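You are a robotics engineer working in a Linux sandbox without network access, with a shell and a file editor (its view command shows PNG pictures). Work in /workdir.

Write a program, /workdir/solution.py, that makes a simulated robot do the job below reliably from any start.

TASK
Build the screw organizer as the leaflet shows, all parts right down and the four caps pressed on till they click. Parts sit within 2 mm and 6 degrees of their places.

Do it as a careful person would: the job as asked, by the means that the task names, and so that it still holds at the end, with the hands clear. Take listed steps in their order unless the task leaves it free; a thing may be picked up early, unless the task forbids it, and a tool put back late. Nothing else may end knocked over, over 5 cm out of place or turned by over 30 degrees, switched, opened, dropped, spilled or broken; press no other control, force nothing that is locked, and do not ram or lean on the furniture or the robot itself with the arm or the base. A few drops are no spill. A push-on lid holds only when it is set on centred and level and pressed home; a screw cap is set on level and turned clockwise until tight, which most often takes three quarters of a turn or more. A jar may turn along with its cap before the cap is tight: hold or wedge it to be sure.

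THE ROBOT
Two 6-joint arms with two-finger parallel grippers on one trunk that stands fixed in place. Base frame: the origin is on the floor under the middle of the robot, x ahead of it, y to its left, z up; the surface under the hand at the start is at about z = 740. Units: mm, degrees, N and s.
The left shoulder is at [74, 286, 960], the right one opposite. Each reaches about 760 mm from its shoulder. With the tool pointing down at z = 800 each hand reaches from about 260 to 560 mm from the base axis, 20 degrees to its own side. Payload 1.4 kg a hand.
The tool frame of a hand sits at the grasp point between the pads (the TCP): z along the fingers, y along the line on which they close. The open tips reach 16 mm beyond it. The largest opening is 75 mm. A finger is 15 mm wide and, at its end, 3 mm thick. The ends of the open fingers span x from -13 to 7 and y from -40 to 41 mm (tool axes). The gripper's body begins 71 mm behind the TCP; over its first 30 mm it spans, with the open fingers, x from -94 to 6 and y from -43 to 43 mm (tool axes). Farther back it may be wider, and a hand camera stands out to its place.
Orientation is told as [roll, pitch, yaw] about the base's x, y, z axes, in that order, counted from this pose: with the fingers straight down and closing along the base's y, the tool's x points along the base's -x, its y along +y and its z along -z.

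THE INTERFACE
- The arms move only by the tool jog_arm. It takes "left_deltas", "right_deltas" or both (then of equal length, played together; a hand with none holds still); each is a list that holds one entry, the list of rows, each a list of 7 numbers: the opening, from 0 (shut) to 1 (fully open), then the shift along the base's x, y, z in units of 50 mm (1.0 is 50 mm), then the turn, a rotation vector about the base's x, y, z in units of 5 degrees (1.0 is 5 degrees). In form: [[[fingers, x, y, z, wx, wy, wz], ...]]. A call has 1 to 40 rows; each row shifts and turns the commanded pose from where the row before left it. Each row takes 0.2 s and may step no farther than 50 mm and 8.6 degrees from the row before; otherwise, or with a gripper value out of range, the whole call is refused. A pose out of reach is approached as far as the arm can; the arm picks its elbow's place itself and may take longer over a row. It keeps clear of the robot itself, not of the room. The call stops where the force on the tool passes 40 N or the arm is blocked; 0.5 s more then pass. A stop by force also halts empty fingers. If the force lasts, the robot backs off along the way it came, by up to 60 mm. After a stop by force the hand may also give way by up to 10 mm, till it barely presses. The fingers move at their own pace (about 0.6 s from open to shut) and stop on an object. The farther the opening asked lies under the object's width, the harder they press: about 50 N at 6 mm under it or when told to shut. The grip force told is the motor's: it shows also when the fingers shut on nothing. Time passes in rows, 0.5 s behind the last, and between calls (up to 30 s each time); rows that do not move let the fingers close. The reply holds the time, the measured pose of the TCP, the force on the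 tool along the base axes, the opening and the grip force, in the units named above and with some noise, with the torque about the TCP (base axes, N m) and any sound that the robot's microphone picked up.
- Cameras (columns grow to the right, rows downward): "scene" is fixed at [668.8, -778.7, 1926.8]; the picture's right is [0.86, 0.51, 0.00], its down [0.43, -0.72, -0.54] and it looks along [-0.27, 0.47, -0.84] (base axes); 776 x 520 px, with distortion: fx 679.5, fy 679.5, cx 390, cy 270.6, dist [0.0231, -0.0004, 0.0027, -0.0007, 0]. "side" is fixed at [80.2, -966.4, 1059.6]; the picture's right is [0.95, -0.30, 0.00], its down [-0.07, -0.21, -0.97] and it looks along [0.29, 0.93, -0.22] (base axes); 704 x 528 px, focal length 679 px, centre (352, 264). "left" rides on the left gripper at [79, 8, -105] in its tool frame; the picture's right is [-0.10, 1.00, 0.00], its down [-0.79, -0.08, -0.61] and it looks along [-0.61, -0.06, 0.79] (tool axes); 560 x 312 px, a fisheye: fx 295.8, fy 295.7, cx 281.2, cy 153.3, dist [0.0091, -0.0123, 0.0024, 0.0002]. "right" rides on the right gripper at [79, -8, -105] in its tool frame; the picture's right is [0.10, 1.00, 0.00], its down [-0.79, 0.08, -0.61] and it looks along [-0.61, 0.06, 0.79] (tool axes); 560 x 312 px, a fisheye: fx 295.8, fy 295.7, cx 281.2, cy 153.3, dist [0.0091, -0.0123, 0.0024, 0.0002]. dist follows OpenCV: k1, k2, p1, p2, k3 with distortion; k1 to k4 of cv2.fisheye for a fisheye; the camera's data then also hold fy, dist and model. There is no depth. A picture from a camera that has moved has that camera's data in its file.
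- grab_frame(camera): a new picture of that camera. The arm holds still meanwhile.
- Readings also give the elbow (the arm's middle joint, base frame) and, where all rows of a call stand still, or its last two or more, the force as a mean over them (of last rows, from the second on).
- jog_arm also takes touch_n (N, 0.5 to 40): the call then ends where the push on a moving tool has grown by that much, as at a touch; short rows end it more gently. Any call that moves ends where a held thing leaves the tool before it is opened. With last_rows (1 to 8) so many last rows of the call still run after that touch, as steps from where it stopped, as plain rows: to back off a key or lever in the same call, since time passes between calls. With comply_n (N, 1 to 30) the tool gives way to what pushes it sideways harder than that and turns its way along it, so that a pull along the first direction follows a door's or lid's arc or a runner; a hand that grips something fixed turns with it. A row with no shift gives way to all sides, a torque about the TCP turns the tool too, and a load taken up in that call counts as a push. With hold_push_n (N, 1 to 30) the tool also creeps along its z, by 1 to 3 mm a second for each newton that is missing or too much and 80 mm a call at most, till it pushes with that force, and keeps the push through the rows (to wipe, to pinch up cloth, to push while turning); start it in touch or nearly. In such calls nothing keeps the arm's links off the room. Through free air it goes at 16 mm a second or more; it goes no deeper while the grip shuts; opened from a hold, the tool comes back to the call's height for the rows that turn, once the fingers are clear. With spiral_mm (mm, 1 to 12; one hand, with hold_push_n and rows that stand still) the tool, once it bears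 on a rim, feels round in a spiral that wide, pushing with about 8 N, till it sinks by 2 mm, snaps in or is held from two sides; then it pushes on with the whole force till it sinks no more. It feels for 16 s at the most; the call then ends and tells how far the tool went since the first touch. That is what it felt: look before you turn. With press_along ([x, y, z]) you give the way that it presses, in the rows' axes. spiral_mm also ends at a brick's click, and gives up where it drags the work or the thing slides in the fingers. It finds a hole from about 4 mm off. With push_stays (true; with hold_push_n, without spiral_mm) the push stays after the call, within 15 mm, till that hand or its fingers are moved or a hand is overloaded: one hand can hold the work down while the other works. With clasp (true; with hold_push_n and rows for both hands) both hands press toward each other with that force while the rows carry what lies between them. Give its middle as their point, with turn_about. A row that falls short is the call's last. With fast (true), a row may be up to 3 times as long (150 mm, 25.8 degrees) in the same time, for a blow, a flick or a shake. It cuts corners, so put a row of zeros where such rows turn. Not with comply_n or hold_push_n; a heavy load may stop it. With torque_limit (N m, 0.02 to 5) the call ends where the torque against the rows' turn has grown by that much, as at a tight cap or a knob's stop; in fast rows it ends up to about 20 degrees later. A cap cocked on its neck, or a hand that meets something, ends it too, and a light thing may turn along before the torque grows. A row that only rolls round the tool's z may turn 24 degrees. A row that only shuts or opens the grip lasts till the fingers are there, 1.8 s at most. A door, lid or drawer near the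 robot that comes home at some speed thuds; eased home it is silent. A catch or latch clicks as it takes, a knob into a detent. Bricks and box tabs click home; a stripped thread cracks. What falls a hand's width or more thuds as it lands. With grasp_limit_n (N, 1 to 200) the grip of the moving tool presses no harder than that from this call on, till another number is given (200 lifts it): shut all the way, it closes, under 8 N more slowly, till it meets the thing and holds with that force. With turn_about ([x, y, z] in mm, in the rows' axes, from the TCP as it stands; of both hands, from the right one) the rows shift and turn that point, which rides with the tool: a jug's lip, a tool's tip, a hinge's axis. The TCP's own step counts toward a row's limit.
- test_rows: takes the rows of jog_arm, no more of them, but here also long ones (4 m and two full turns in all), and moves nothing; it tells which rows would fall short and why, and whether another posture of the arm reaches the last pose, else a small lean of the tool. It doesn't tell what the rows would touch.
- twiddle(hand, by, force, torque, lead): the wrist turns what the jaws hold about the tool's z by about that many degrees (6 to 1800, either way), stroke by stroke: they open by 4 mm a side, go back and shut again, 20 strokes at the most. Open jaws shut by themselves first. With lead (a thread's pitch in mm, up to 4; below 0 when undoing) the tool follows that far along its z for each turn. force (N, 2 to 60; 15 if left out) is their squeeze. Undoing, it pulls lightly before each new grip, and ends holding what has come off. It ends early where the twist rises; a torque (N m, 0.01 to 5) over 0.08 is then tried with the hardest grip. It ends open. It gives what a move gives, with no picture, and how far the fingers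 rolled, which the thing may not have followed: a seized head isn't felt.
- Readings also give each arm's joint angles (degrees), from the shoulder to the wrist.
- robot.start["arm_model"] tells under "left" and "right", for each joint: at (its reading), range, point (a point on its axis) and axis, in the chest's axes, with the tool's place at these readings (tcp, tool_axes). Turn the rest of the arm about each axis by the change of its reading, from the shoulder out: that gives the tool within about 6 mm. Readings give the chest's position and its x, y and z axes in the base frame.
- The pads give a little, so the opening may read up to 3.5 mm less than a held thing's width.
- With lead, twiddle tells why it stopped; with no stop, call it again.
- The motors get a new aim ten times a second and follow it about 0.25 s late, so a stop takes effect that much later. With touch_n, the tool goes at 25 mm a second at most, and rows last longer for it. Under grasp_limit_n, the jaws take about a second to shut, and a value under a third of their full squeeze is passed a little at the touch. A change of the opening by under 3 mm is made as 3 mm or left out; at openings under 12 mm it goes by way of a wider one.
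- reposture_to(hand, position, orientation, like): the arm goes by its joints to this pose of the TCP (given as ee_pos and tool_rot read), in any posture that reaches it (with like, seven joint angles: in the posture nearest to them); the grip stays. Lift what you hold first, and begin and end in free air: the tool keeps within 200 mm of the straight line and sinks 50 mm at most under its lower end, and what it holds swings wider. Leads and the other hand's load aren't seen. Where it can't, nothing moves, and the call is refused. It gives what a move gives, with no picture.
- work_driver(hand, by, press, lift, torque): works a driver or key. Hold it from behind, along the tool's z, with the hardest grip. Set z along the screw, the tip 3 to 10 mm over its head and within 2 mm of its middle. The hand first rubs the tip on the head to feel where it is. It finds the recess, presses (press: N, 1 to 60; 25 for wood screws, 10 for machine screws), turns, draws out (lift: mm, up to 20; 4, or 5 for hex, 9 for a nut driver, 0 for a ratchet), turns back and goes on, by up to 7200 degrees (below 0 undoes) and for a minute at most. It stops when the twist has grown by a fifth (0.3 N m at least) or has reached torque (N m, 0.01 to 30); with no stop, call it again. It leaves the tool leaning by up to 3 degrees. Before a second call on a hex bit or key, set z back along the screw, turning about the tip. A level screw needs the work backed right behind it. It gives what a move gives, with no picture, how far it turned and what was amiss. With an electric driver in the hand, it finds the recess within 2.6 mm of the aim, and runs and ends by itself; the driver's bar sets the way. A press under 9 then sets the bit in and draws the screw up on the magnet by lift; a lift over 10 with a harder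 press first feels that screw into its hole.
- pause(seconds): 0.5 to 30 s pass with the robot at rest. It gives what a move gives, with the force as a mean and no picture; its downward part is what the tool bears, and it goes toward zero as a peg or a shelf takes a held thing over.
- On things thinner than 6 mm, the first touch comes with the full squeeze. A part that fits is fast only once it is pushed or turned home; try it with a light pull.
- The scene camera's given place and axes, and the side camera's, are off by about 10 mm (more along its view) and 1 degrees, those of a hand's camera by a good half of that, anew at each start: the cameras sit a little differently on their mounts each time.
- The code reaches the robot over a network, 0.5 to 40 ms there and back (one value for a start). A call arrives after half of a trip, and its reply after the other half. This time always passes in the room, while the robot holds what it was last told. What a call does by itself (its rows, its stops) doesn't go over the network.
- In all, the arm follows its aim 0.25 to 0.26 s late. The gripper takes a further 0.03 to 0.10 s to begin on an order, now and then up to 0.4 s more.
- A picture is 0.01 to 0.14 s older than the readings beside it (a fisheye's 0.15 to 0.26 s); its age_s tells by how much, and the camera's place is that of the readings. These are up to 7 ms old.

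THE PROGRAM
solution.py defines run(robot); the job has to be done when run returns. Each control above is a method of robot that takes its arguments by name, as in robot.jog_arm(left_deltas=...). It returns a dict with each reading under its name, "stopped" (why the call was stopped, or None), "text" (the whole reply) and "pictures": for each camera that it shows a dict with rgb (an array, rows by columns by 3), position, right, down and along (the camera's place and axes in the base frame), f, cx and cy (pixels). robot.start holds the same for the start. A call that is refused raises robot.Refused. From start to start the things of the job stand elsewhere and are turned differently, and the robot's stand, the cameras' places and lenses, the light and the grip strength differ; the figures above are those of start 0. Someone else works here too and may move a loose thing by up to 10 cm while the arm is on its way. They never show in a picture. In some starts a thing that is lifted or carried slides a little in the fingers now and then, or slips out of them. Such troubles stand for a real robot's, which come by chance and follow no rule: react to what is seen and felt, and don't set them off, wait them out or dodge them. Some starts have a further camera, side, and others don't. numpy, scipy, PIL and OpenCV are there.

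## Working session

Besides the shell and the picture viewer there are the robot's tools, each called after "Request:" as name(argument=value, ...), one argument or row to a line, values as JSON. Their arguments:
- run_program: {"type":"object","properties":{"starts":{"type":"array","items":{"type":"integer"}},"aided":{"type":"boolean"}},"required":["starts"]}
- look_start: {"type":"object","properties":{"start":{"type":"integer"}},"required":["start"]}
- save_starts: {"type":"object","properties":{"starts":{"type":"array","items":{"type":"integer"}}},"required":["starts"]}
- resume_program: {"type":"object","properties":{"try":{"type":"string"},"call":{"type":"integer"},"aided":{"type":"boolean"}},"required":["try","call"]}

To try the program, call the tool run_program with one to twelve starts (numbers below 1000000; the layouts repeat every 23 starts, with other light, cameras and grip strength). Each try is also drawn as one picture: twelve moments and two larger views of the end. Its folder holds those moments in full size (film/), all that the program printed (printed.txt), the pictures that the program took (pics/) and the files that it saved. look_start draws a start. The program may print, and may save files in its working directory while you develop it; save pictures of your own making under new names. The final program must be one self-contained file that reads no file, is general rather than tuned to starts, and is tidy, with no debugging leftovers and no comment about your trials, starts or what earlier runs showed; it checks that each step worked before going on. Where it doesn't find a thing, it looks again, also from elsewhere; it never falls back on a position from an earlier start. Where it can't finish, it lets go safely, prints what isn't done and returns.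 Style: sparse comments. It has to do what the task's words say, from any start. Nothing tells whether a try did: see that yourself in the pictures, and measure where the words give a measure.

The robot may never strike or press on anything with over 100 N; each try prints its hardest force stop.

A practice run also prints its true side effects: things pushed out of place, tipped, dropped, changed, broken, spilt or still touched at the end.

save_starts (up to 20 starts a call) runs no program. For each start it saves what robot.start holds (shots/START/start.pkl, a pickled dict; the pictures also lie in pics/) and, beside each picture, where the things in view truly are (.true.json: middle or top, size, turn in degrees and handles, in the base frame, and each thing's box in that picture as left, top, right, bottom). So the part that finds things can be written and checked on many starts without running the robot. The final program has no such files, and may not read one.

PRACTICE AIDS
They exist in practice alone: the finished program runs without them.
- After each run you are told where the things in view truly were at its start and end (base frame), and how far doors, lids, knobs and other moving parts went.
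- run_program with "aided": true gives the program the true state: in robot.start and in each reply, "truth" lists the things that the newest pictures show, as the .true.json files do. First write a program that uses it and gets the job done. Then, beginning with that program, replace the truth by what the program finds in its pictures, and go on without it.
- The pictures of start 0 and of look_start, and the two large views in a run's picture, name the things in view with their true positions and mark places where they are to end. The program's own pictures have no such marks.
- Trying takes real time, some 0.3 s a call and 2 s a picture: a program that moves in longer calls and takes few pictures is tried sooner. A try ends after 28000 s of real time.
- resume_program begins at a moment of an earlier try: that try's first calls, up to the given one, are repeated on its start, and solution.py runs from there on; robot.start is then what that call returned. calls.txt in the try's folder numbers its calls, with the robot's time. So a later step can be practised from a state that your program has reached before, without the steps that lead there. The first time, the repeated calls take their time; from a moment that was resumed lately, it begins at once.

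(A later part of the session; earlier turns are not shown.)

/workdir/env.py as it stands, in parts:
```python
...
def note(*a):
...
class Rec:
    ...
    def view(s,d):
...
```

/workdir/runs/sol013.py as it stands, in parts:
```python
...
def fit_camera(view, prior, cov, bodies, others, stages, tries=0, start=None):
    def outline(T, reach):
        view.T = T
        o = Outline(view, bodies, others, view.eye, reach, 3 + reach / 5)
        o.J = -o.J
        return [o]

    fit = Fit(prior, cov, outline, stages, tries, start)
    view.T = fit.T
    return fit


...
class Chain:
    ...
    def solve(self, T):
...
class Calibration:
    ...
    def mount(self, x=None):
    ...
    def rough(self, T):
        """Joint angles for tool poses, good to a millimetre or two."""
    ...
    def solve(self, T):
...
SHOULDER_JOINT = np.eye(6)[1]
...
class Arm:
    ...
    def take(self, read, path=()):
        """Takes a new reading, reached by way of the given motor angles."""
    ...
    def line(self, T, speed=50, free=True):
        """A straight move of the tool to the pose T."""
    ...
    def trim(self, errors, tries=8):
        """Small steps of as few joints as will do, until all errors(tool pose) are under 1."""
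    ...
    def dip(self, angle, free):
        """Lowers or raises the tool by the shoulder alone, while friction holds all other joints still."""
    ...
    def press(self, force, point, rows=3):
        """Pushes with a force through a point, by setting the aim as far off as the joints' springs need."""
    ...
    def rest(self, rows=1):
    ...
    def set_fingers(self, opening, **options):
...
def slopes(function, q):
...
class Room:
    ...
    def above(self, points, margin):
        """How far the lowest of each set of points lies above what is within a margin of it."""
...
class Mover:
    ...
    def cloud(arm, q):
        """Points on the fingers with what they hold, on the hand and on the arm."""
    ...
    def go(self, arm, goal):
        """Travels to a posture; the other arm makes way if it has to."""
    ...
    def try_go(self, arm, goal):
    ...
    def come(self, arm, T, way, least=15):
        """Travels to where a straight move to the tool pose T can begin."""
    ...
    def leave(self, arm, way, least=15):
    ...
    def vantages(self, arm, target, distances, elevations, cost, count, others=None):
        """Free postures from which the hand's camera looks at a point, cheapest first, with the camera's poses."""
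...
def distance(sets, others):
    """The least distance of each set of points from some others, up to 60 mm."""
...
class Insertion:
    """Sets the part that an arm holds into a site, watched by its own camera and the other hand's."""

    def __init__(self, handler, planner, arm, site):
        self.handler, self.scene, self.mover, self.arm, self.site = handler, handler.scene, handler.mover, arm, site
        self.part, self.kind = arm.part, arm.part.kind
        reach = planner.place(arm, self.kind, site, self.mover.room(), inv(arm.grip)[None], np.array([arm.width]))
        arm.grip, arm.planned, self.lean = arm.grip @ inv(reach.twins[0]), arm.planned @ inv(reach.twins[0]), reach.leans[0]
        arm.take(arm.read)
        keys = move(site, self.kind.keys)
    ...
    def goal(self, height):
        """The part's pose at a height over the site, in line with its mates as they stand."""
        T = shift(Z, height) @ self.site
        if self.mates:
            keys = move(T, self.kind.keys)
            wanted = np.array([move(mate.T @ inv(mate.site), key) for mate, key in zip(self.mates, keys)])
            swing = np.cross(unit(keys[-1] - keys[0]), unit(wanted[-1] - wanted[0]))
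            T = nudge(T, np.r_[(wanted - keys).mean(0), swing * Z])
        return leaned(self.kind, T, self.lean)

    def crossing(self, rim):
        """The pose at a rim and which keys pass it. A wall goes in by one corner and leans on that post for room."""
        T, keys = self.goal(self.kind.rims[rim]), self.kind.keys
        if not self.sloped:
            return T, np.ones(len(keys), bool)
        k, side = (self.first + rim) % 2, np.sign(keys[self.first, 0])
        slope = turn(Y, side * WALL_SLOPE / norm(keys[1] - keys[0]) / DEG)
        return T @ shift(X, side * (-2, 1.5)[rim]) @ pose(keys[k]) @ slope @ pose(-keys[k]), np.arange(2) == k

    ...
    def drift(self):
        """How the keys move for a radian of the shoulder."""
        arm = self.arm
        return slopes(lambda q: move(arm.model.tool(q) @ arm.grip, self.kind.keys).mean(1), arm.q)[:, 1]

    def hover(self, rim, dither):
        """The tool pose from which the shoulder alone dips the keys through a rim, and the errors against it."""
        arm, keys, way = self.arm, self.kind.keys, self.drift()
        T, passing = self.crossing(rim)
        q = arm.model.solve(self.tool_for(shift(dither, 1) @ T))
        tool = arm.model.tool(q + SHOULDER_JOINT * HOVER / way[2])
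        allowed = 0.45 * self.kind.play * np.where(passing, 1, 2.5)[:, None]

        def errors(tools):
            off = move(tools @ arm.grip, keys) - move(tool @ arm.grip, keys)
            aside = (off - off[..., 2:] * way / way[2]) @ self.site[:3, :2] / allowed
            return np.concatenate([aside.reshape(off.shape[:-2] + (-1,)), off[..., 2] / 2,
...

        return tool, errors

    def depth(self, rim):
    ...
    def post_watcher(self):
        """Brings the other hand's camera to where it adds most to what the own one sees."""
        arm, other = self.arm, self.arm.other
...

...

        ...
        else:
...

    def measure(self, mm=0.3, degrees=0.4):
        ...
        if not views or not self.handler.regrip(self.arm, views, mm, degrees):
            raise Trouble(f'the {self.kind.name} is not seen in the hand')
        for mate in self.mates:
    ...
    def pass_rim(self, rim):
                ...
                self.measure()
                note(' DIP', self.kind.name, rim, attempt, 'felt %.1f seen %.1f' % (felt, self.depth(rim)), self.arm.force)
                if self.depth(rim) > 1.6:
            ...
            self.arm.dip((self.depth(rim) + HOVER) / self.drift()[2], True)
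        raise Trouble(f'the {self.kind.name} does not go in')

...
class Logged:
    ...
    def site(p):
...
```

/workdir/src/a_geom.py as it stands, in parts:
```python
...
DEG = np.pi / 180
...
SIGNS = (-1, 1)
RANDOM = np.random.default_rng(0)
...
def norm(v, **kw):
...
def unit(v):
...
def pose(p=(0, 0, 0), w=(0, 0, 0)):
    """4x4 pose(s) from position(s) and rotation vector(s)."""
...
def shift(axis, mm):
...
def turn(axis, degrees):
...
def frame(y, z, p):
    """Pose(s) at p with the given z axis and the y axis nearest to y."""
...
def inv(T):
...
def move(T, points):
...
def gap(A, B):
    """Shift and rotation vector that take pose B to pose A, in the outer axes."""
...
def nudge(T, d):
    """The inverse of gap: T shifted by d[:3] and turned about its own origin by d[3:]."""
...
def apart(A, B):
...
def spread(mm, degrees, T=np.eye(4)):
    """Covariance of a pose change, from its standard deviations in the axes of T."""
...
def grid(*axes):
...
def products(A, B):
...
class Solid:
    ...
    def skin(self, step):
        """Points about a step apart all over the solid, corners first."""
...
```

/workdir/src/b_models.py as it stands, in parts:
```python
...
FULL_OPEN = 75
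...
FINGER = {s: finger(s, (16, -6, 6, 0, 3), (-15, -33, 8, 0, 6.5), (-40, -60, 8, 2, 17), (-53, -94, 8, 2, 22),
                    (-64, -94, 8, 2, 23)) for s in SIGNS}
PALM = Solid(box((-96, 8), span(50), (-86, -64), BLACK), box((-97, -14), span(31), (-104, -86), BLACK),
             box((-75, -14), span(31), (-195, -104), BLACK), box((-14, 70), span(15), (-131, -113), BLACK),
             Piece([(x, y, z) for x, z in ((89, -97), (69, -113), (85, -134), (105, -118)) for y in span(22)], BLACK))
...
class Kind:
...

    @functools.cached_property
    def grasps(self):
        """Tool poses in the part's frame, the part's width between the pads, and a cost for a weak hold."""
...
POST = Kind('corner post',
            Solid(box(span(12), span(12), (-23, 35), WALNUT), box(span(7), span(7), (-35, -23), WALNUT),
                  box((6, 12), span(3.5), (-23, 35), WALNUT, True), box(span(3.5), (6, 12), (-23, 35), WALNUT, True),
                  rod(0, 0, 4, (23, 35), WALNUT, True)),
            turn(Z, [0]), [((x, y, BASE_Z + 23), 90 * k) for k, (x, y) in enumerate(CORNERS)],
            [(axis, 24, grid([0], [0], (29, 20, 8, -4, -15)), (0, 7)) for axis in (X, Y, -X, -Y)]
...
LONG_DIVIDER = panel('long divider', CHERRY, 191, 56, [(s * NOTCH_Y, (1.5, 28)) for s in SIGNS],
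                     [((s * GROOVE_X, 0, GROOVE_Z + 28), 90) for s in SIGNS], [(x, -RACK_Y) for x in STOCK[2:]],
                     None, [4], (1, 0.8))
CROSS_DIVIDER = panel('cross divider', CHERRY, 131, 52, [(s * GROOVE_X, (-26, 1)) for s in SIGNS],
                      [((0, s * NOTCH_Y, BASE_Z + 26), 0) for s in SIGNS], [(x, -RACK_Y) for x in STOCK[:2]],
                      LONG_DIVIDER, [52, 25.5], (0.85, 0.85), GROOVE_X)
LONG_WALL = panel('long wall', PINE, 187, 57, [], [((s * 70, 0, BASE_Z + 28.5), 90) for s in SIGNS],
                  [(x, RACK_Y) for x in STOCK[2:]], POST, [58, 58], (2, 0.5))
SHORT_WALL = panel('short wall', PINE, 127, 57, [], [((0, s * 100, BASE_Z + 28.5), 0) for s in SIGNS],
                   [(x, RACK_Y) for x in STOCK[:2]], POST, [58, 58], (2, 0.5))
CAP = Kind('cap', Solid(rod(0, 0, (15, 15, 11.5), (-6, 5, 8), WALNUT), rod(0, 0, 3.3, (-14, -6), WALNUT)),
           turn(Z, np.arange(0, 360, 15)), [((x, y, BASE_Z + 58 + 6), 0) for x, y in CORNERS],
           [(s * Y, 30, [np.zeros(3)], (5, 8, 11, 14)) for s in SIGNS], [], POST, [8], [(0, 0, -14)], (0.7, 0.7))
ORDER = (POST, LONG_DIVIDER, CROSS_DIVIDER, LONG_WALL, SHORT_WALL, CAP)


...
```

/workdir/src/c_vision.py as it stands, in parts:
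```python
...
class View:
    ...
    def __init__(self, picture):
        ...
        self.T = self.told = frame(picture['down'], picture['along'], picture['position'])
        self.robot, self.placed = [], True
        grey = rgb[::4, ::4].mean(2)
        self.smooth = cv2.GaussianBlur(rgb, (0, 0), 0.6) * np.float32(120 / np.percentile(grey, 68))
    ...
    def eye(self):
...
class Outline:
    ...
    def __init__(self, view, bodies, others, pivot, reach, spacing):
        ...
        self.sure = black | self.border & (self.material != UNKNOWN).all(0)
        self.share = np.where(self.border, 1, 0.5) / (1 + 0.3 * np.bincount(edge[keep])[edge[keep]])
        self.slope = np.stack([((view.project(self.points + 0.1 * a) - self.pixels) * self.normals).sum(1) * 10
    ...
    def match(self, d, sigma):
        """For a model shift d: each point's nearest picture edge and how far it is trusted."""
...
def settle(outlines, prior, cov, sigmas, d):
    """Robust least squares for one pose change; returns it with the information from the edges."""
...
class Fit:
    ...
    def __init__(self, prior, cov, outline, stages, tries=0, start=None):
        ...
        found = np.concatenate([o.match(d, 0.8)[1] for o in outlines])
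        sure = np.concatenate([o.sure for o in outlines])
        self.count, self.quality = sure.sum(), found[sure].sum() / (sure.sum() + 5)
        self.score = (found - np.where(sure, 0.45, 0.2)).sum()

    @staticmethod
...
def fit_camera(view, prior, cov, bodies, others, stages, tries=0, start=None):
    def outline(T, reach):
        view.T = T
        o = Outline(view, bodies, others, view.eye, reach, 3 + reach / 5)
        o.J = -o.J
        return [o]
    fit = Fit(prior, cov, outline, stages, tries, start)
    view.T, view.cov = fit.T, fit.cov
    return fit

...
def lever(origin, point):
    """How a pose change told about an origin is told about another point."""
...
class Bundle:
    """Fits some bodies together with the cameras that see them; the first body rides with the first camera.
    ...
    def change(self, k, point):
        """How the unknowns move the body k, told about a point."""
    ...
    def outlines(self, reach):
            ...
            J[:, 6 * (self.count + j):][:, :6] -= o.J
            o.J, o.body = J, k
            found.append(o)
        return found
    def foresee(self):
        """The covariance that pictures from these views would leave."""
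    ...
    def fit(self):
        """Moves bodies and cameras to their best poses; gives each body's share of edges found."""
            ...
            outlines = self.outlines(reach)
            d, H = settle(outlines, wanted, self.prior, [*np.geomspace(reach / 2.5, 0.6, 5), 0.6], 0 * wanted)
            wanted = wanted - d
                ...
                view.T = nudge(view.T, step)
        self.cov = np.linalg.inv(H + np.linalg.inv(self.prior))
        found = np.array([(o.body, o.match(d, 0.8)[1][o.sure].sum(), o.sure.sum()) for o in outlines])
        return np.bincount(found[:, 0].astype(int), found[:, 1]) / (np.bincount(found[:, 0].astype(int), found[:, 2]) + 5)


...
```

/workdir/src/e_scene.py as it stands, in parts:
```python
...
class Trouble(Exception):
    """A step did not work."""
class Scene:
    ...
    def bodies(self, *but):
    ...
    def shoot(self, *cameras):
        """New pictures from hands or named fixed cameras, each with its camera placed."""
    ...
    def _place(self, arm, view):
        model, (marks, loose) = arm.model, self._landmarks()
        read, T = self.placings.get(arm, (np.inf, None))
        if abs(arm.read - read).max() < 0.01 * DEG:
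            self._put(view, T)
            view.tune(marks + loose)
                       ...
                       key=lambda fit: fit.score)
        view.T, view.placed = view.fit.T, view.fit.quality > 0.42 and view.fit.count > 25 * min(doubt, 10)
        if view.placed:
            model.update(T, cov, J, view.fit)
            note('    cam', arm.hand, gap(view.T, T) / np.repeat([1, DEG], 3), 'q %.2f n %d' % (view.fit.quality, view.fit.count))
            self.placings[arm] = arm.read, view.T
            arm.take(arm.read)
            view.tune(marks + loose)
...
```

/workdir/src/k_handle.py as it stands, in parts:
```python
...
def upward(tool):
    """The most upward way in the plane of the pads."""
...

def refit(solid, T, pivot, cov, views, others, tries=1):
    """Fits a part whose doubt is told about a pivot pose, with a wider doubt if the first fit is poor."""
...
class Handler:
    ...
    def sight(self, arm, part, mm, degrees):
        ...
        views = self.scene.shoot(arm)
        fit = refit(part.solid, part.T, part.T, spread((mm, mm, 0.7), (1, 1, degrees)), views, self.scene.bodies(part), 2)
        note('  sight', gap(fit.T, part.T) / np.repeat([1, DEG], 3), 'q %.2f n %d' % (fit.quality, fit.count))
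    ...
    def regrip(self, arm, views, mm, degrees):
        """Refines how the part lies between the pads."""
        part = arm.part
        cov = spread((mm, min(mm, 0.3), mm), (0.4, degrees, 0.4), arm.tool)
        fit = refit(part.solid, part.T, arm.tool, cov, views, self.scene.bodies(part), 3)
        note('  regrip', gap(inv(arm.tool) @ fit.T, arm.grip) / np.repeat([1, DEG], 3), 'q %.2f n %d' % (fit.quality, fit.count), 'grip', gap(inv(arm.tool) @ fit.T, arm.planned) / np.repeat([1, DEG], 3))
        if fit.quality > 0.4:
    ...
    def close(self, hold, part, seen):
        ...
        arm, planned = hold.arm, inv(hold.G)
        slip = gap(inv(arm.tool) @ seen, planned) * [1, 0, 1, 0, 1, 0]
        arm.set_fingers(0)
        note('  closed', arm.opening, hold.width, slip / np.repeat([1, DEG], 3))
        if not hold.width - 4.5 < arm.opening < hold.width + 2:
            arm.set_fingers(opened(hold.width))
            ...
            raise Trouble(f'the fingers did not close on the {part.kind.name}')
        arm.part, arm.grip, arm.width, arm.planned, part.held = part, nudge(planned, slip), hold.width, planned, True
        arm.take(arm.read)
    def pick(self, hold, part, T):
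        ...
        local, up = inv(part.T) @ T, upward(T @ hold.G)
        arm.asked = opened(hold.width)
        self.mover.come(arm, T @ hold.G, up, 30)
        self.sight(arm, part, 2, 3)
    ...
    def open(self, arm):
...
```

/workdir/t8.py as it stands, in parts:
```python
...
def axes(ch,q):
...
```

View /workdir/v/a.png

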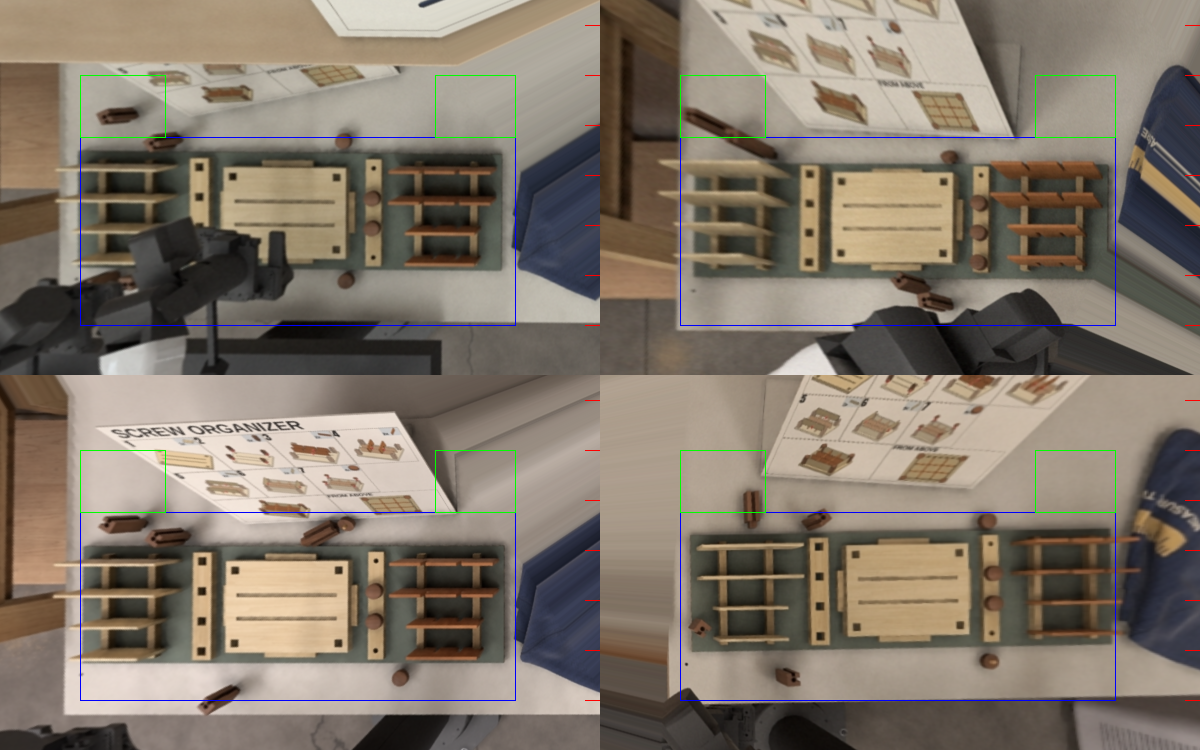

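```bash
cd /workdir && python - <<'E'
import re
def sub(f,a,b,n=1):
    s=open(f).read(); assert s.count(a)>=1,(f,a); open(f,'w').write(s.replace(a,b) if n==0 else s.replace(a,b,n))
# vision
f='src/c_vision.py'
sub(f,"        self.robot, self.placed = [], True\n","        self.robot, self.placed, self.cov = [], True, spread(0.5, 0.03)\n")
sub(f,"        self.share = np.where(self.border","        self.worth = np.where(self.sure, 1, 0.5 * self.border)\n        self.share = np.where(self.border")
sub(f,"""        sure = np.concatenate([o.sure for o in outlines])
        self.count, self.quality = sure.sum(), found[sure].sum() / (sure.sum() + 5)
        self.score = (found - np.where(sure, 0.45, 0.2)).sum()
""","""        worth = np.concatenate([o.worth for o in outlines])
        self.count, self.quality = worth.sum(), found @ worth / (worth.sum() + 5)
        self.score = (found - 0.2 - 0.25 * worth).sum()
""")
sub(f,"""        found = np.array([(o.body, o.match(d, 0.8)[1][o.sure].sum(), o.sure.sum()) for o in outlines])
        return np.bincount(found[:, 0].astype(int), found[:, 1]) / (np.bincount(found[:, 0].astype(int), found[:, 2]) + 5)
""","""        found, worth = np.array([(o.match(d, 0.8)[1] @ o.worth, o.worth.sum()) for o in outlines]).reshape(self.count, -1, 2).sum(1).T
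        return found / (worth + 5)
""")
sub(f,"            o.J, o.body = J, k\n","            o.J = J\n")
sub(f,"        self.cov = np.linalg.inv(H + np.linalg.inv(self.prior))\n        found, worth","        found, worth")
sub(f,"            d, H = settle(outlines, wanted, self.prior,","            d, _ = settle(outlines, wanted, self.prior,")
# scene
f='src/e_scene.py'
sub(f,"""        read, T = self.placings.get(arm, (np.inf, None))
        if abs(arm.read - read).max() < 0.01 * DEG:
""","""        read, T, view.cov = self.placings.get(arm, (np.inf, None, None))
        if abs(arm.read - read).max() < 0.01 * DEG:
""")
sub(f,"        view.T, view.placed = view.fit.T, view.fit.quality > 0.42 and view.fit.count > 25 * min(doubt, 10)\n        if view.placed:\n","        view.placed = view.fit.quality > 0.45 and view.fit.count > 20 * min(doubt, 10)\n        if view.placed:\n            view.T, view.cov = view.fit.T, view.fit.cov\n")
sub(f,"self.placings[arm] = arm.read, view.T\n","self.placings[arm] = arm.read, view.T, view.cov\n")
sub(f,"            view.T = T\n\n    def _fit","            view.T, view.cov = T, cov\n\n    def _fit")
sub('src/c_vision.py',"    view.T, view.cov = fit.T, fit.cov\n","    view.T = fit.T\n")
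# models
f='src/b_models.py'
sub(f,"""    @functools.cached_property
    def grasps(self):""","""    def foot(self, T):
        return T @ shift(Z, self.solid.low[2])

    def slack(self, site):
        \"\"\"The covariance, about its foot, of a part that rests in a site.\"\"\"
        along, across = 0.6 * self.play
        swing = across / self.solid.high[0] / DEG
        return spread((along, across, 0.2), (0.6, min(swing, 0.6), swing), site)

    @functools.cached_property
    def grasps(self):""")
E
cat > src/h_plan.py <<'E'


# ---------------------------------------------------------------- choosing grasps

NEVER = 1000.0
SPREAD, TIP = 16, 16
HANDOVER_COST, BACK_OFF, EARLY = 7, 50, 42

Hold = collections.namedtuple('Hold', 'arm G width')


def opened(width, lean=0):
    return np.minimum(width + SPREAD + 1.6 * abs(lean), FULL_OPEN)


def leaned(kind, T, degrees):
    """A standing panel's pose, leaning over its lower edge."""
    foot = shift(Z, kind.solid.low[2] * np.sign(T[2, 2]))
    return T @ foot @ turn(X, degrees) @ inv(foot)


def hand_costs(arm, tools, openings, room, lift):
    """What it costs an arm to come to each tool pose from above and to leave it by a lift."""
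    cost = np.full(len(tools), NEVER)
    i = np.flatnonzero((abs(tools[:, 2, 1]) < 0.42) & (tools[:, 2, 2] < 0.05) & (tools[:, 2, 3] > 5))
    if not len(i):
        return cost
    q, raised = arm.model.rough(tools[i]), arm.model.rough(shift(Z, lift) @ tools[i])
    free = np.minimum(arm.chain.room(q), arm.chain.room(raised))
    usable = np.flatnonzero((free > 2) & (abs(q - raised).max(1) < 60 * DEG))
    for k in (usable[n:n + 300] for n in range(0, len(usable), 300)):
        fingers, hand, limbs = arm.points(q[k], openings[i[k]])
        tight, loose = room.above(fingers, 2), room.above(fingers, 5)
        body = np.min([room.above(hand, 5), room.above(limbs, 18) - 10], 0)
        price = (8 / free[k] + 1.5 * np.exp(-np.maximum(tight, 0) / 2) + 0.6 * np.exp(-np.maximum(loose, 0) / 3)
                 + 2 * np.exp(-np.maximum(body, 0) / 5) + np.exp(-np.maximum(room.above(hand, 18), 0) / 10)
                 + 0.8 * (1 + tools[i[k], 2, 2]) + 12 * tools[i[k], 2, 1] ** 2)
        cost[i[k]] = np.where((tight > 0.5) & (body > 3), price, NEVER)
    return cost


class Reach:
    """What each grasp costs one arm with the part at T, or in whichever stance suits that grasp best.

    A stance is a height and a lean, for panels that the arm does not get to otherwise.
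    """

    def __init__(self, arm, kind, T, room, top, stances, G, widths):
        costs, poses, least = [], [], NEVER
        for height, lean in stances:
            extra = 0.7 * abs(lean) + 3 * (height > 0)
            poses.append(leaned(kind, shift(Z, height) @ T, lean) @ kind.twins)
            costs.append(np.full((len(kind.twins), len(G)), NEVER))
            if extra < least - 0.5:
                costs[-1].flat = extra + hand_costs(arm, products(poses[-1], G), np.tile(opened(widths, lean), len(kind.twins)),
                                                    room, top - height)
                least = min(least, costs[-1].min() + 1)
        best = np.concatenate(costs).argmin(0)
        self.cost, self.poses = np.concatenate(costs).min(0), np.concatenate(poses)[best]
        self.stances, self.twins = np.array(stances)[best // len(kind.twins)], kind.twins[best % len(kind.twins)]


def leans(height, *degrees):
    return [(height, s * d) for d in degrees for s in SIGNS[not d:]]


def hand_points(width, step):
    """Points on a hand whose fingers are anywhere between holding a width and letting it go."""
    return np.vstack([FINGER[s].skin(step) + s * w / 2 * Y for s in SIGNS for w in (width, opened(width))]
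                     + [PALM.skin(3 * step)])


def room_for_both(A, B, a_widths, b_widths):
    """Millimetres between two hands that hold one part by the grasps A and B, as either comes and goes."""
    gaps, between = np.full(len(A), 12.0), inv(A) @ B
    for a, b in set(zip(a_widths, b_widths)):
        tree, i = cKDTree(hand_points(a, 2.5)), np.flatnonzero((a_widths == a) & (b_widths == b))
        for step, own, other in [(16, 0, 0), (5, 0, 0)] + [(7, *pair) for d in (12, 28) for pair in ((0, d), (d, 0))]:
            i = i[gaps[i] > 2]
            points = move(shift(Z, own) @ between[i] @ shift(Z, -other), hand_points(b, step))
            gaps[i] = np.minimum(gaps[i], tree.query(points, distance_upper_bound=12)[0].min(1, initial=12))
    return gaps


class Planner:
    """Which part goes to which site, by which hands and grasps."""

    def __init__(self, scene, mover):
        self.scene, self.mover = scene, mover

    def picks(self, part, room):
        standing = part.kind.stock and abs(part.T[2, 2]) > 0.9
        stances = leans(0, 0, 3, 6, 8, 10, 12, 14) if standing else leans(0, 0)
        return {arm: Reach(arm, part.kind, part.T, room, 20, stances, *part.kind.grasps[:2]) for arm in self.scene.arms}

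    @staticmethod
    def place(arm, kind, site, room, *grasps):
        stances = leans(0, 0, 2, 4) if kind.stock else leans(0, 0)
        if kind in WALLS:
            stances += leans(EARLY, 0, 3, 5, 7, 9)
        return Reach(arm, kind, site, room, kind.rims[0] + 8, stances, *(grasps or kind.grasps[:2]))

    def places(self, kind, site, room):
        return {arm: self.place(arm, kind, site, room) for arm in self.scene.arms}

    @staticmethod
    def _estimate(kind, picks, places):
        weak = kind.grasps[2]
        direct = min((picks[arm].cost + places[arm].cost + weak).min() for arm in picks)
        relayed = min((picks[a].cost + weak).min() + (places[b].cost + weak).min() + HANDOVER_COST * (1 + (a is b))
                      for a in picks for b in places)
        return min(direct, relayed, 100.0)

    def jobs(self, kind, parts, sites):
        """Pairs of part and site, the one to do first at the front."""
        now, bare = [self.picks(part, self.mover.room(part)) for part in parts], self.mover.room(*parts)
        later = [picks if cheapest(picks) < 6 else self.picks(part, bare) for part, picks in zip(parts, now)]
        places = [self.places(kind, site, bare) for site in sites]
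        cost, waiting = (np.array([[self._estimate(kind, a, b) for b in places] for a in picks]) for picks in (later, now))
        cost += 0.2 * RANDOM.random(cost.shape)
        pairs = sorted(zip(*linear_sum_assignment(cost)),
                       key=lambda p: waiting[p] - cost[p] + 3 * parts[p[0]].fails - np.sign(sites[p[1]][0, 3]))
        note('costs', kind.name, cost.round(1).tolist(), np.array(pairs).tolist())
        return [(parts[i], sites[j]) for i, j in pairs]

    def holds(self, part, site):
        """The holds by which a part gets to a site, one after the other, with its pose for the first."""
        kind, room = part.kind, self.mover.room(part)
        G, widths, weak = kind.grasps
        picks, places, options = None if part.held else self.picks(part, room), self.places(kind, site, room), []
        for arm in self.scene.arms:
            if arm.part is part:
                start = inv(squared(arm.grip, arm.planned))[None], np.array([arm.width]), np.zeros(1), part.T[None]
                direct = self.place(arm, kind, site, room, *start[:2]).cost - 5
            elif part.held:
                continue
            else:
                start = G, widths, picks[arm].cost + weak + 0.5 * part.fails * RANDOM.random(len(G)), picks[arm].poses
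                direct = start[2] + places[arm].cost
            k = direct.argmin()
            options.append((direct[k], [Hold(arm, start[0][k], start[1][k])], start[3][k]))
            for arms in ([arm, arm.other], [arm, arm.other, arm]):
                least = start[2].min() + (places[arms[-1]].cost + weak).min() + HANDOVER_COST * (len(arms) - 1)
                if least < min(min(option[0] for option in options), NEVER / 2):
                    options += self._relay(kind, arms, start, places[arms[-1]].cost)
        cost, holds, T = min(options, key=lambda option: option[0])
        if cost > NEVER / 2:
            raise Trouble(f'no grasp takes the {kind.name} to its place')
        note('holds', kind.name, '%.1f' % cost, [(h.arm.hand, h.G[:3, 3].round().tolist(), h.G[:3, 2].round(2).tolist()) for h in holds])
        return holds, T

    def _relay(self, kind, arms, start, end_costs, n=2500):
        def draw(G, widths, costs):
            odds = np.exp(-(costs - costs.min()) / 1.5)
            k = RANDOM.choice(len(G), n, p=odds / odds.sum())
            return k, G[k], widths[k], costs[k]

        G, widths, weak = kind.grasps
        first, *stages = [draw(*start[:3])] + [draw(G, widths, weak)] * (len(arms) - 2) + [draw(G, widths, weak + end_costs)]
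        grasps = [first[1]] + [kind.twins[RANDOM.integers(len(kind.twins), size=n)] @ stage[1] for stage in stages]
        _, _, widths, costs = zip(first, *stages)
        cost = sum(costs) + HANDOVER_COST * len(stages)
        for k in range(len(stages)):
            i = np.flatnonzero(cost < NEVER)
            gaps = room_for_both(grasps[k][i], grasps[k + 1][i], widths[k][i], widths[k + 1][i])
            cost[i] += np.where(gaps > 3, 8 / gaps.clip(1), NEVER)
        for i in np.argsort(cost)[:40]:
            holds = [Hold(arm, G[i], width[i]) for arm, G, width in zip(arms, grasps, widths)]
            if cost[i] < NEVER and all(self.meetings(kind, *pair, 1) for pair in zip(holds, holds[1:])):
                return [(cost[i], holds, start[3][first[0][i]])]
        return []

    def meetings(self, kind, giver, taker, count, n=4000):
        """Poses in the air in which one hand can pass a part to the other, the best first."""
        spots = move(inv(self.scene.kit), RANDOM.uniform((300, -130, 870), (500, 130, 1080), (n, 3)))
        T = pose(spots, Rotation.from_quat(RANDOM.normal(size=(n, 4))).as_rotvec())
        ends = [(hold, back) for back in (0, BACK_OFF) for hold in (giver, taker)]
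        for hold, back in ends:
            T = T[hold.arm.chain.room(hold.arm.model.rough(T @ hold.G @ shift(Z, -back))) > 5]
            if not len(T):
                return []
        q = [hold.arm.model.rough(T @ hold.G @ shift(Z, -back)) for hold, back in ends]
        free = np.min([hold.arm.chain.room(angles) for (hold, _), angles in zip(ends, q)], 0)
        cost = 15 / free + T[:, 2, 3] / 150 + sum((T @ hold.G @ hold.arm.model.mount())[:, 2, 2] for hold in (giver, taker))
        found, room = [], self.mover.room()
        for k in np.argsort(cost)[:40]:
            clouds = [hold.arm.points(angles[k], opened(hold.width)) for (hold, _), angles in zip(ends, q)]
            points = np.vstack([np.vstack(cloud) for cloud in clouds] + [move(T[k], kind.solid.skin(8))])
            if (room.above(points, 18) > 20 and move(self.scene.kit, np.vstack([c[1] for c in clouds]))[:, 0].min() > 135
                    and min(distance(clouds[a][2][None], np.vstack(clouds[1 - a]))[0] for a in (0, 1)) > 35
                    and distance(clouds[0][1][None], clouds[1][1])[0] > 20):
                found.append(T[k])
                if len(found) == count:
                    break
        return found

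    def poke(self, part, spot, depth):
        """An arm and a tool pose that set the shut fingertips on a spot on top of a part, which may sink by a depth."""
        ways = unit(grid(*[np.linspace(-0.9, 0.9, 13)] * 2, [-1]))
        tools = products(frame(Y, ways, spot - (TIP - 1) * ways), turn(Z, np.arange(0, 360, 30)))
        across = abs(tools[:, :3, 1] @ part.T[:3, 1]) * bool(part.kind.stock)
        options = []
        for arm in self.scene.arms:
            cost = hand_costs(arm, shift(Z, -depth) @ tools, np.zeros(len(tools)), self.mover.room(part), depth + 20)
            cost += 2 * across + 6 * (1 + tools[:, 2, 2])
            options.append((cost.min(), arm, tools[cost.argmin()]))
        cost, arm, tool = min(options, key=lambda option: option[0])
        if cost > NEVER / 2:
            raise Trouble(f'no finger gets to the top of the {part.kind.name}')
        return arm, tool


def cheapest(reaches):
    return min(reach.cost.min() for reach in reaches.values())
E
python - <<'E'
def sub(f,a,b,n=1):
    s=open('/workdir/'+f).read(); assert s.count(a)>=1,(f,a); open('/workdir/'+f,'w').write(s.replace(a,b) if n==0 else s.replace(a,b,n))
sub('src/b_models.py',"ORDER = (POST, LONG_DIVIDER, CROSS_DIVIDER, LONG_WALL, SHORT_WALL, CAP)\n","WALLS = (LONG_WALL, SHORT_WALL)\nORDER = (POST, LONG_DIVIDER, CROSS_DIVIDER, *WALLS, CAP)\n")
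f='src/k_handle.py'
sub(f,"def refit(solid,","""def squared(grip, planned):
    \"\"\"A part's pose in the tool frame as the pads allow it: slid and turned between them, but not leaning.\"\"\"
    return nudge(np.eye(4), gap(grip @ inv(planned), np.eye(4)) * [1, 0, 1, 0, 1, 0]) @ planned


def refit(solid,""")
sub(f,"""        slip = gap(inv(arm.tool) @ seen, planned) * [1, 0, 1, 0, 1, 0]
        arm.set_fingers(0)
        note('  closed', arm.opening, hold.width, slip / np.repeat([1, DEG], 3))
""","""        grip = squared(inv(arm.tool) @ seen, planned)
        arm.set_fingers(0)
        note('  closed', arm.opening, hold.width, gap(grip, planned) / np.repeat([1, DEG], 3))
""")
sub(f,"part, nudge(planned, slip), hold.width, planned, True","part, grip, hold.width, planned, True")
sub(f,"""        fit = refit(part.solid, part.T, arm.tool, cov, views, self.scene.bodies(part), 3)
""","""        fit = refit(part.solid, arm.tool @ squared(arm.grip, arm.planned), arm.tool, cov, views, self.scene.bodies(part), 3)
""")
sub(f,"cov = spread((mm, min(mm, 0.3), mm), (0.4, degrees, 0.4), arm.tool)","cov = spread((mm, 0.4, mm), (0.5, degrees, 0.5), arm.tool)")
sub(f,"        arm.asked = opened(hold.width)\n        self.mover.come","        arm.asked = opened(hold.width, apart(local, part.kind.twins)[1].min())\n        self.mover.come")
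sub(f,"spread((mm, mm, 0.7), (1, 1, degrees))","spread((mm, mm, 0.5), (0.6, 0.6, degrees))")
E
cat > src/m_insert.py <<'E'


# ---------------------------------------------------------------- setting a part in

HOVER, DIP, WALL_SLOPE = 4, 5, 11


class Insertion:
    """Sets the part that an arm holds into a site, watched by its own camera and the other hand's."""

    def __init__(self, handler, planner, arm, site):
        self.handler, self.scene, self.mover, self.arm, self.site = handler, handler.scene, handler.mover, arm, site
        self.part, self.kind = arm.part, arm.part.kind
        reach = planner.place(arm, self.kind, site, self.mover.room(), inv(squared(arm.grip, arm.planned))[None], np.array([arm.width]))
        arm.grip, arm.planned = arm.grip @ inv(reach.twins[0]), arm.planned @ inv(reach.twins[0])
        arm.take(arm.read)
        self.release, self.lean = reach.stances[0]
        keys = move(site, self.kind.keys)
        mates = [p for p in self.scene.parts if p.kind is self.kind.mate and p.site is not None and site not in Listed(SHELF)]
        self.mates = [min(mates, key=lambda p: norm(p.site[:3, 3] - key)) for key in keys if mates]
        self.first = norm(move(self.scene.kit, keys) - arm.chain.root).argmin()
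        self.cameras = [arm]

    def goal(self, height):
        """The part's pose at a height over the site, in line with its mates as they stand."""
        T = shift(Z, height) @ self.site
        if self.mates:
            keys = move(T, self.kind.keys)
            wanted = np.array([move(mate.T @ inv(mate.site), key) for mate, key in zip(self.mates, keys)])
            swing = np.cross(unit(keys[-1] - keys[0]), unit(wanted[-1] - wanted[0]))
            T = nudge(T, np.r_[(wanted - keys).mean(0) * [1, 1, 0], swing * Z])
        return leaned(self.kind, T, self.lean)

    def crossing(self, rim):
        """The pose at a rim and which keys pass it. A wall goes in by one corner and leans on that post for room."""
        T, keys = self.goal(self.kind.rims[rim]), self.kind.keys
        if self.kind not in WALLS:
            return T, np.ones(len(keys), bool)
        k, side = (self.first + rim) % 2, np.sign(keys[self.first, 0])
        slope = turn(Y, side * WALL_SLOPE / norm(keys[1] - keys[0]) / DEG)
        return T @ shift(X, side * (-2, 1)[rim]) @ pose(keys[k]) @ slope @ pose(-keys[k]), np.arange(2) == k

    def tool_for(self, T):
        return T @ inv(self.arm.grip)

    def drift(self):
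        """How the keys move for a radian of the shoulder."""
        arm = self.arm
        return slopes(lambda q: move(arm.model.tool(q) @ arm.grip, self.kind.keys).mean(1), arm.q)[:, 1]

    def hover(self, rim, aside):
        """The tool pose from which the shoulder alone dips the keys through a rim, and the errors against it."""
        arm, keys, way = self.arm, self.kind.keys, self.drift()
        T, passing = self.crossing(rim)
        q = arm.model.solve(self.tool_for(pose(self.site[:3, :2] @ aside) @ T))
        tool = arm.model.tool(q + SHOULDER_JOINT * HOVER / way[2])
        allowed = 0.5 * self.kind.play * np.where(passing, 1, 2.5)[:, None]

        def errors(tools):
            off = move(tools @ arm.grip, keys) - move(tool @ arm.grip, keys)
            level = (off - off[..., 2:] * way / way[2]) @ self.site[:3, :2] / allowed
            return np.concatenate([level.reshape(off.shape[:-2] + (-1,)), off[..., 2] / 2,
                                   gap(tools, tool)[..., 3:] / (1.5 * DEG)], -1)

        return tool, errors

    def offset(self, rim):
        """Where the keys that pass a rim are against it, in the site's axes."""
        T, passing = self.crossing(rim)
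        return (move(self.part.T, self.kind.keys) - move(T, self.kind.keys))[passing].mean(0) @ self.site[:3, :3]

    def height(self):
        return (self.kind.foot(self.part.T) - self.kind.foot(self.site))[2, 3]

    def bundle(self, views):
        arm, mates = self.arm, self.mates
        tool = views[0].T @ inv(arm.model.mount())
        self.part.T = tool @ arm.grip
        return Bundle([self.part] + mates, [tool[:3, 3]] + [m.kind.foot(m.site)[:3, 3] for m in mates],
                      [tool @ squared(arm.grip, arm.planned)] + [m.site for m in mates],
                      [spread((0.8, 0.6, 0.8), (0.8, 1, 0.8), tool)] + [m.kind.slack(m.site) for m in mates],
                      views, self.scene.bodies(self.part, *mates))

    def doubt(self, views, rim):
        """How loosely some views would fix the keys against their places, measured by the play."""
        bundle, total = self.bundle(views), []
        cov = bundle.foresee()
        for k, key in enumerate(move(self.part.T, self.kind.keys)):
            K = bundle.change(0, key) - (bundle.change(1 + k, key) if self.mates else 0)
            K = self.site[:3, :3].T @ K[:3] / np.r_[self.kind.play, 1][:, None]
            total.append(np.trace(K @ cov @ K.T))
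        return np.sqrt(np.average(total, weights=0.15 + self.crossing(rim)[1]))

    def post_watcher(self, rim):
        """Brings the other hand's camera to where it adds most to what the own one sees."""
        arm, other = self.arm, self.arm.other
        keys = move(self.part.T, self.kind.keys)[self.crossing(rim)[1]]
        spot, nearest = keys.mean(0), 140 + norm(keys - keys.mean(0)).max()
        q = arm.model.rough(np.array([arm.tool] + [self.tool_for(self.goal(h)) for h in (self.release, self.kind.rims[0] + 40)]))

        def aim(hand, camera, bodies):
            L = lever(spot, camera[:3, 3])
            hand.lens.T, hand.lens.cov = camera, L @ spread(0.15, 0.1) @ L.T
            hand.lens.blockers = bodies
            return hand.lens

        def cost(q, cameras):
            to = cameras[:, :3, 3] - spot
            return norm(to) / 130 + (unit(to) @ unit(own.eye - spot)) ** 2 + 1.5 * RANDOM.random(len(q))

        own, other.asked = aim(arm, arm.tool @ arm.model.mount(), arm.bodies()), 0
        postures, cameras = self.mover.vantages(other, spot, (nearest, 400), (15, 70), cost, 30,
                                                np.concatenate(self.mover.cloud(arm, q), 1).reshape(-1, 3))
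        doubts = np.array([self.doubt([own, aim(other, camera, arm.bodies() + other.bodies(posture))], rim)
                           for posture, camera in zip(postures, cameras)])
        note('  watcher', np.sort(doubts)[::10], len(doubts), 'own', self.doubt([own], rim).round(2))
        if any(self.mover.try_go(other, postures[k]) for k in np.argsort(doubts)[:6]):
            self.cameras = [arm, other]
        elif len(self.cameras) == 1:
            self.cameras = [arm, *self.scene.mounts]

    def measure(self, afresh=False):
        """Finds the part in the hand and its mates in new pictures; afresh, it may have slid."""
        arm, views = self.arm, self.scene.shoot(*self.cameras)
        for again in (afresh, True):
            if again:
                self.handler.regrip(arm, views, 1.5, 2.5)
            qualities = self.bundle(views).fit()
            note('   bundle', qualities, gap(inv(arm.tool) @ self.part.T @ inv(arm.planned), np.eye(4)) / np.repeat([1, DEG], 3),
                 *[gap(m.T, m.site) / np.repeat([1, DEG], 3) for m in self.mates])
            if qualities[0] > 0.45:
                arm.grip = inv(arm.tool) @ self.part.T
                return
        arm.take(arm.read)
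        raise Trouble(f'the {self.kind.name} is not seen in the hand')

    def line_up(self, rim, aside):
        for look in range(5):
            tool, errors = self.hover(rim, aside)
            note('  lineup', errors(self.arm.tool))
            if look and abs(errors(self.arm.tool)).max() < 1.2:
                return
            if apart(tool, self.arm.tool)[0] > 4:
                self.arm.line(tool, 25)
            self.arm.trim(errors, 6)
            self.measure()

    def pass_rim(self, rim):
        """Dips the keys through a rim. Each miss tells where the gap is not, and so where to try next."""
        arm, play = self.arm, self.kind.play
        gaps, odds, aside = RANDOM.standard_t(3, (400, 2)) * 0.4, np.ones(400), np.zeros(2)
        for attempt in range(10):
            self.line_up(rim, aside)
            for deeper in (0, 3):
                arm.dip(-(self.offset(rim)[2] + DIP + deeper) / self.drift()[2], False)
                felt = -self.offset(rim)[2]
                self.measure()
                note(' DIP', self.kind.name, rim, attempt, 'felt %.1f seen %.1f' % (felt, -self.offset(rim)[2]), self.offset(rim), aside)
                if self.offset(rim)[2] < -2.2:
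                    return
            odds *= np.where((abs(gaps - self.offset(rim)[:2]) < 0.8 * play).all(1), 0.3, 1)
            likely = (abs(gaps[:, None] - gaps) < 0.6 * play).all(2) @ odds
            aside = gaps[likely.argmax()]
            arm.dip((HOVER - self.offset(rim)[2]) / self.drift()[2], True)
            if attempt % 3 == 2:
                self.post_watcher(rim)
                self.measure(True)
        raise Trouble(f'the {self.kind.name} does not go in')

    def seat(self):
        """Lowers the part and presses it home; tells whether it clicked."""
        arm, sounds = self.arm, ''
        if self.kind in WALLS:
            arm.line(self.tool_for(self.goal(EARLY)), 25, False)
        if self.release:
            return False
        arm.line(self.tool_for(self.goal(-1.5)), 30, False)
        snaps = self.kind is CAP and self.mates
        for force in (4, 9, 15, 22, 30):
            sounds += arm.sounds
            arm.press(-force * Z, self.part.T[:3, 3] if snaps else arm.tool[:3, 3])
            sounds += arm.sounds
            felt, f = self.height(), arm.force
            self.measure()
            note(' PRESS', force, 'felt %.1f seen %.1f' % (felt, self.height()), f, 'click' in sounds)
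            if 'click' in sounds if snaps else self.height() < 0.8 or force > 10:
                break
        arm.rest(3)
        return 'click' in sounds

    def run(self):
        arm = self.arm
        self.mover.come(arm, self.tool_for(self.crossing(0)[0]), Z, 12)
        for rim in range(len(self.kind.rims)):
            if not rim or self.kind in WALLS:
                self.post_watcher(rim)
                self.measure(True)
            self.pass_rim(rim)
        self.part.clicked = self.seat()
        self.handler.open(arm)
        self.part.certain = False
        self.mover.leave(arm, upward(arm.tool))
        return self.scene.shoot(*self.cameras)


class Listed(list):
    def __contains__(self, item):
        return any(item is entry for entry in self)
E
```

```text
(no output)
```

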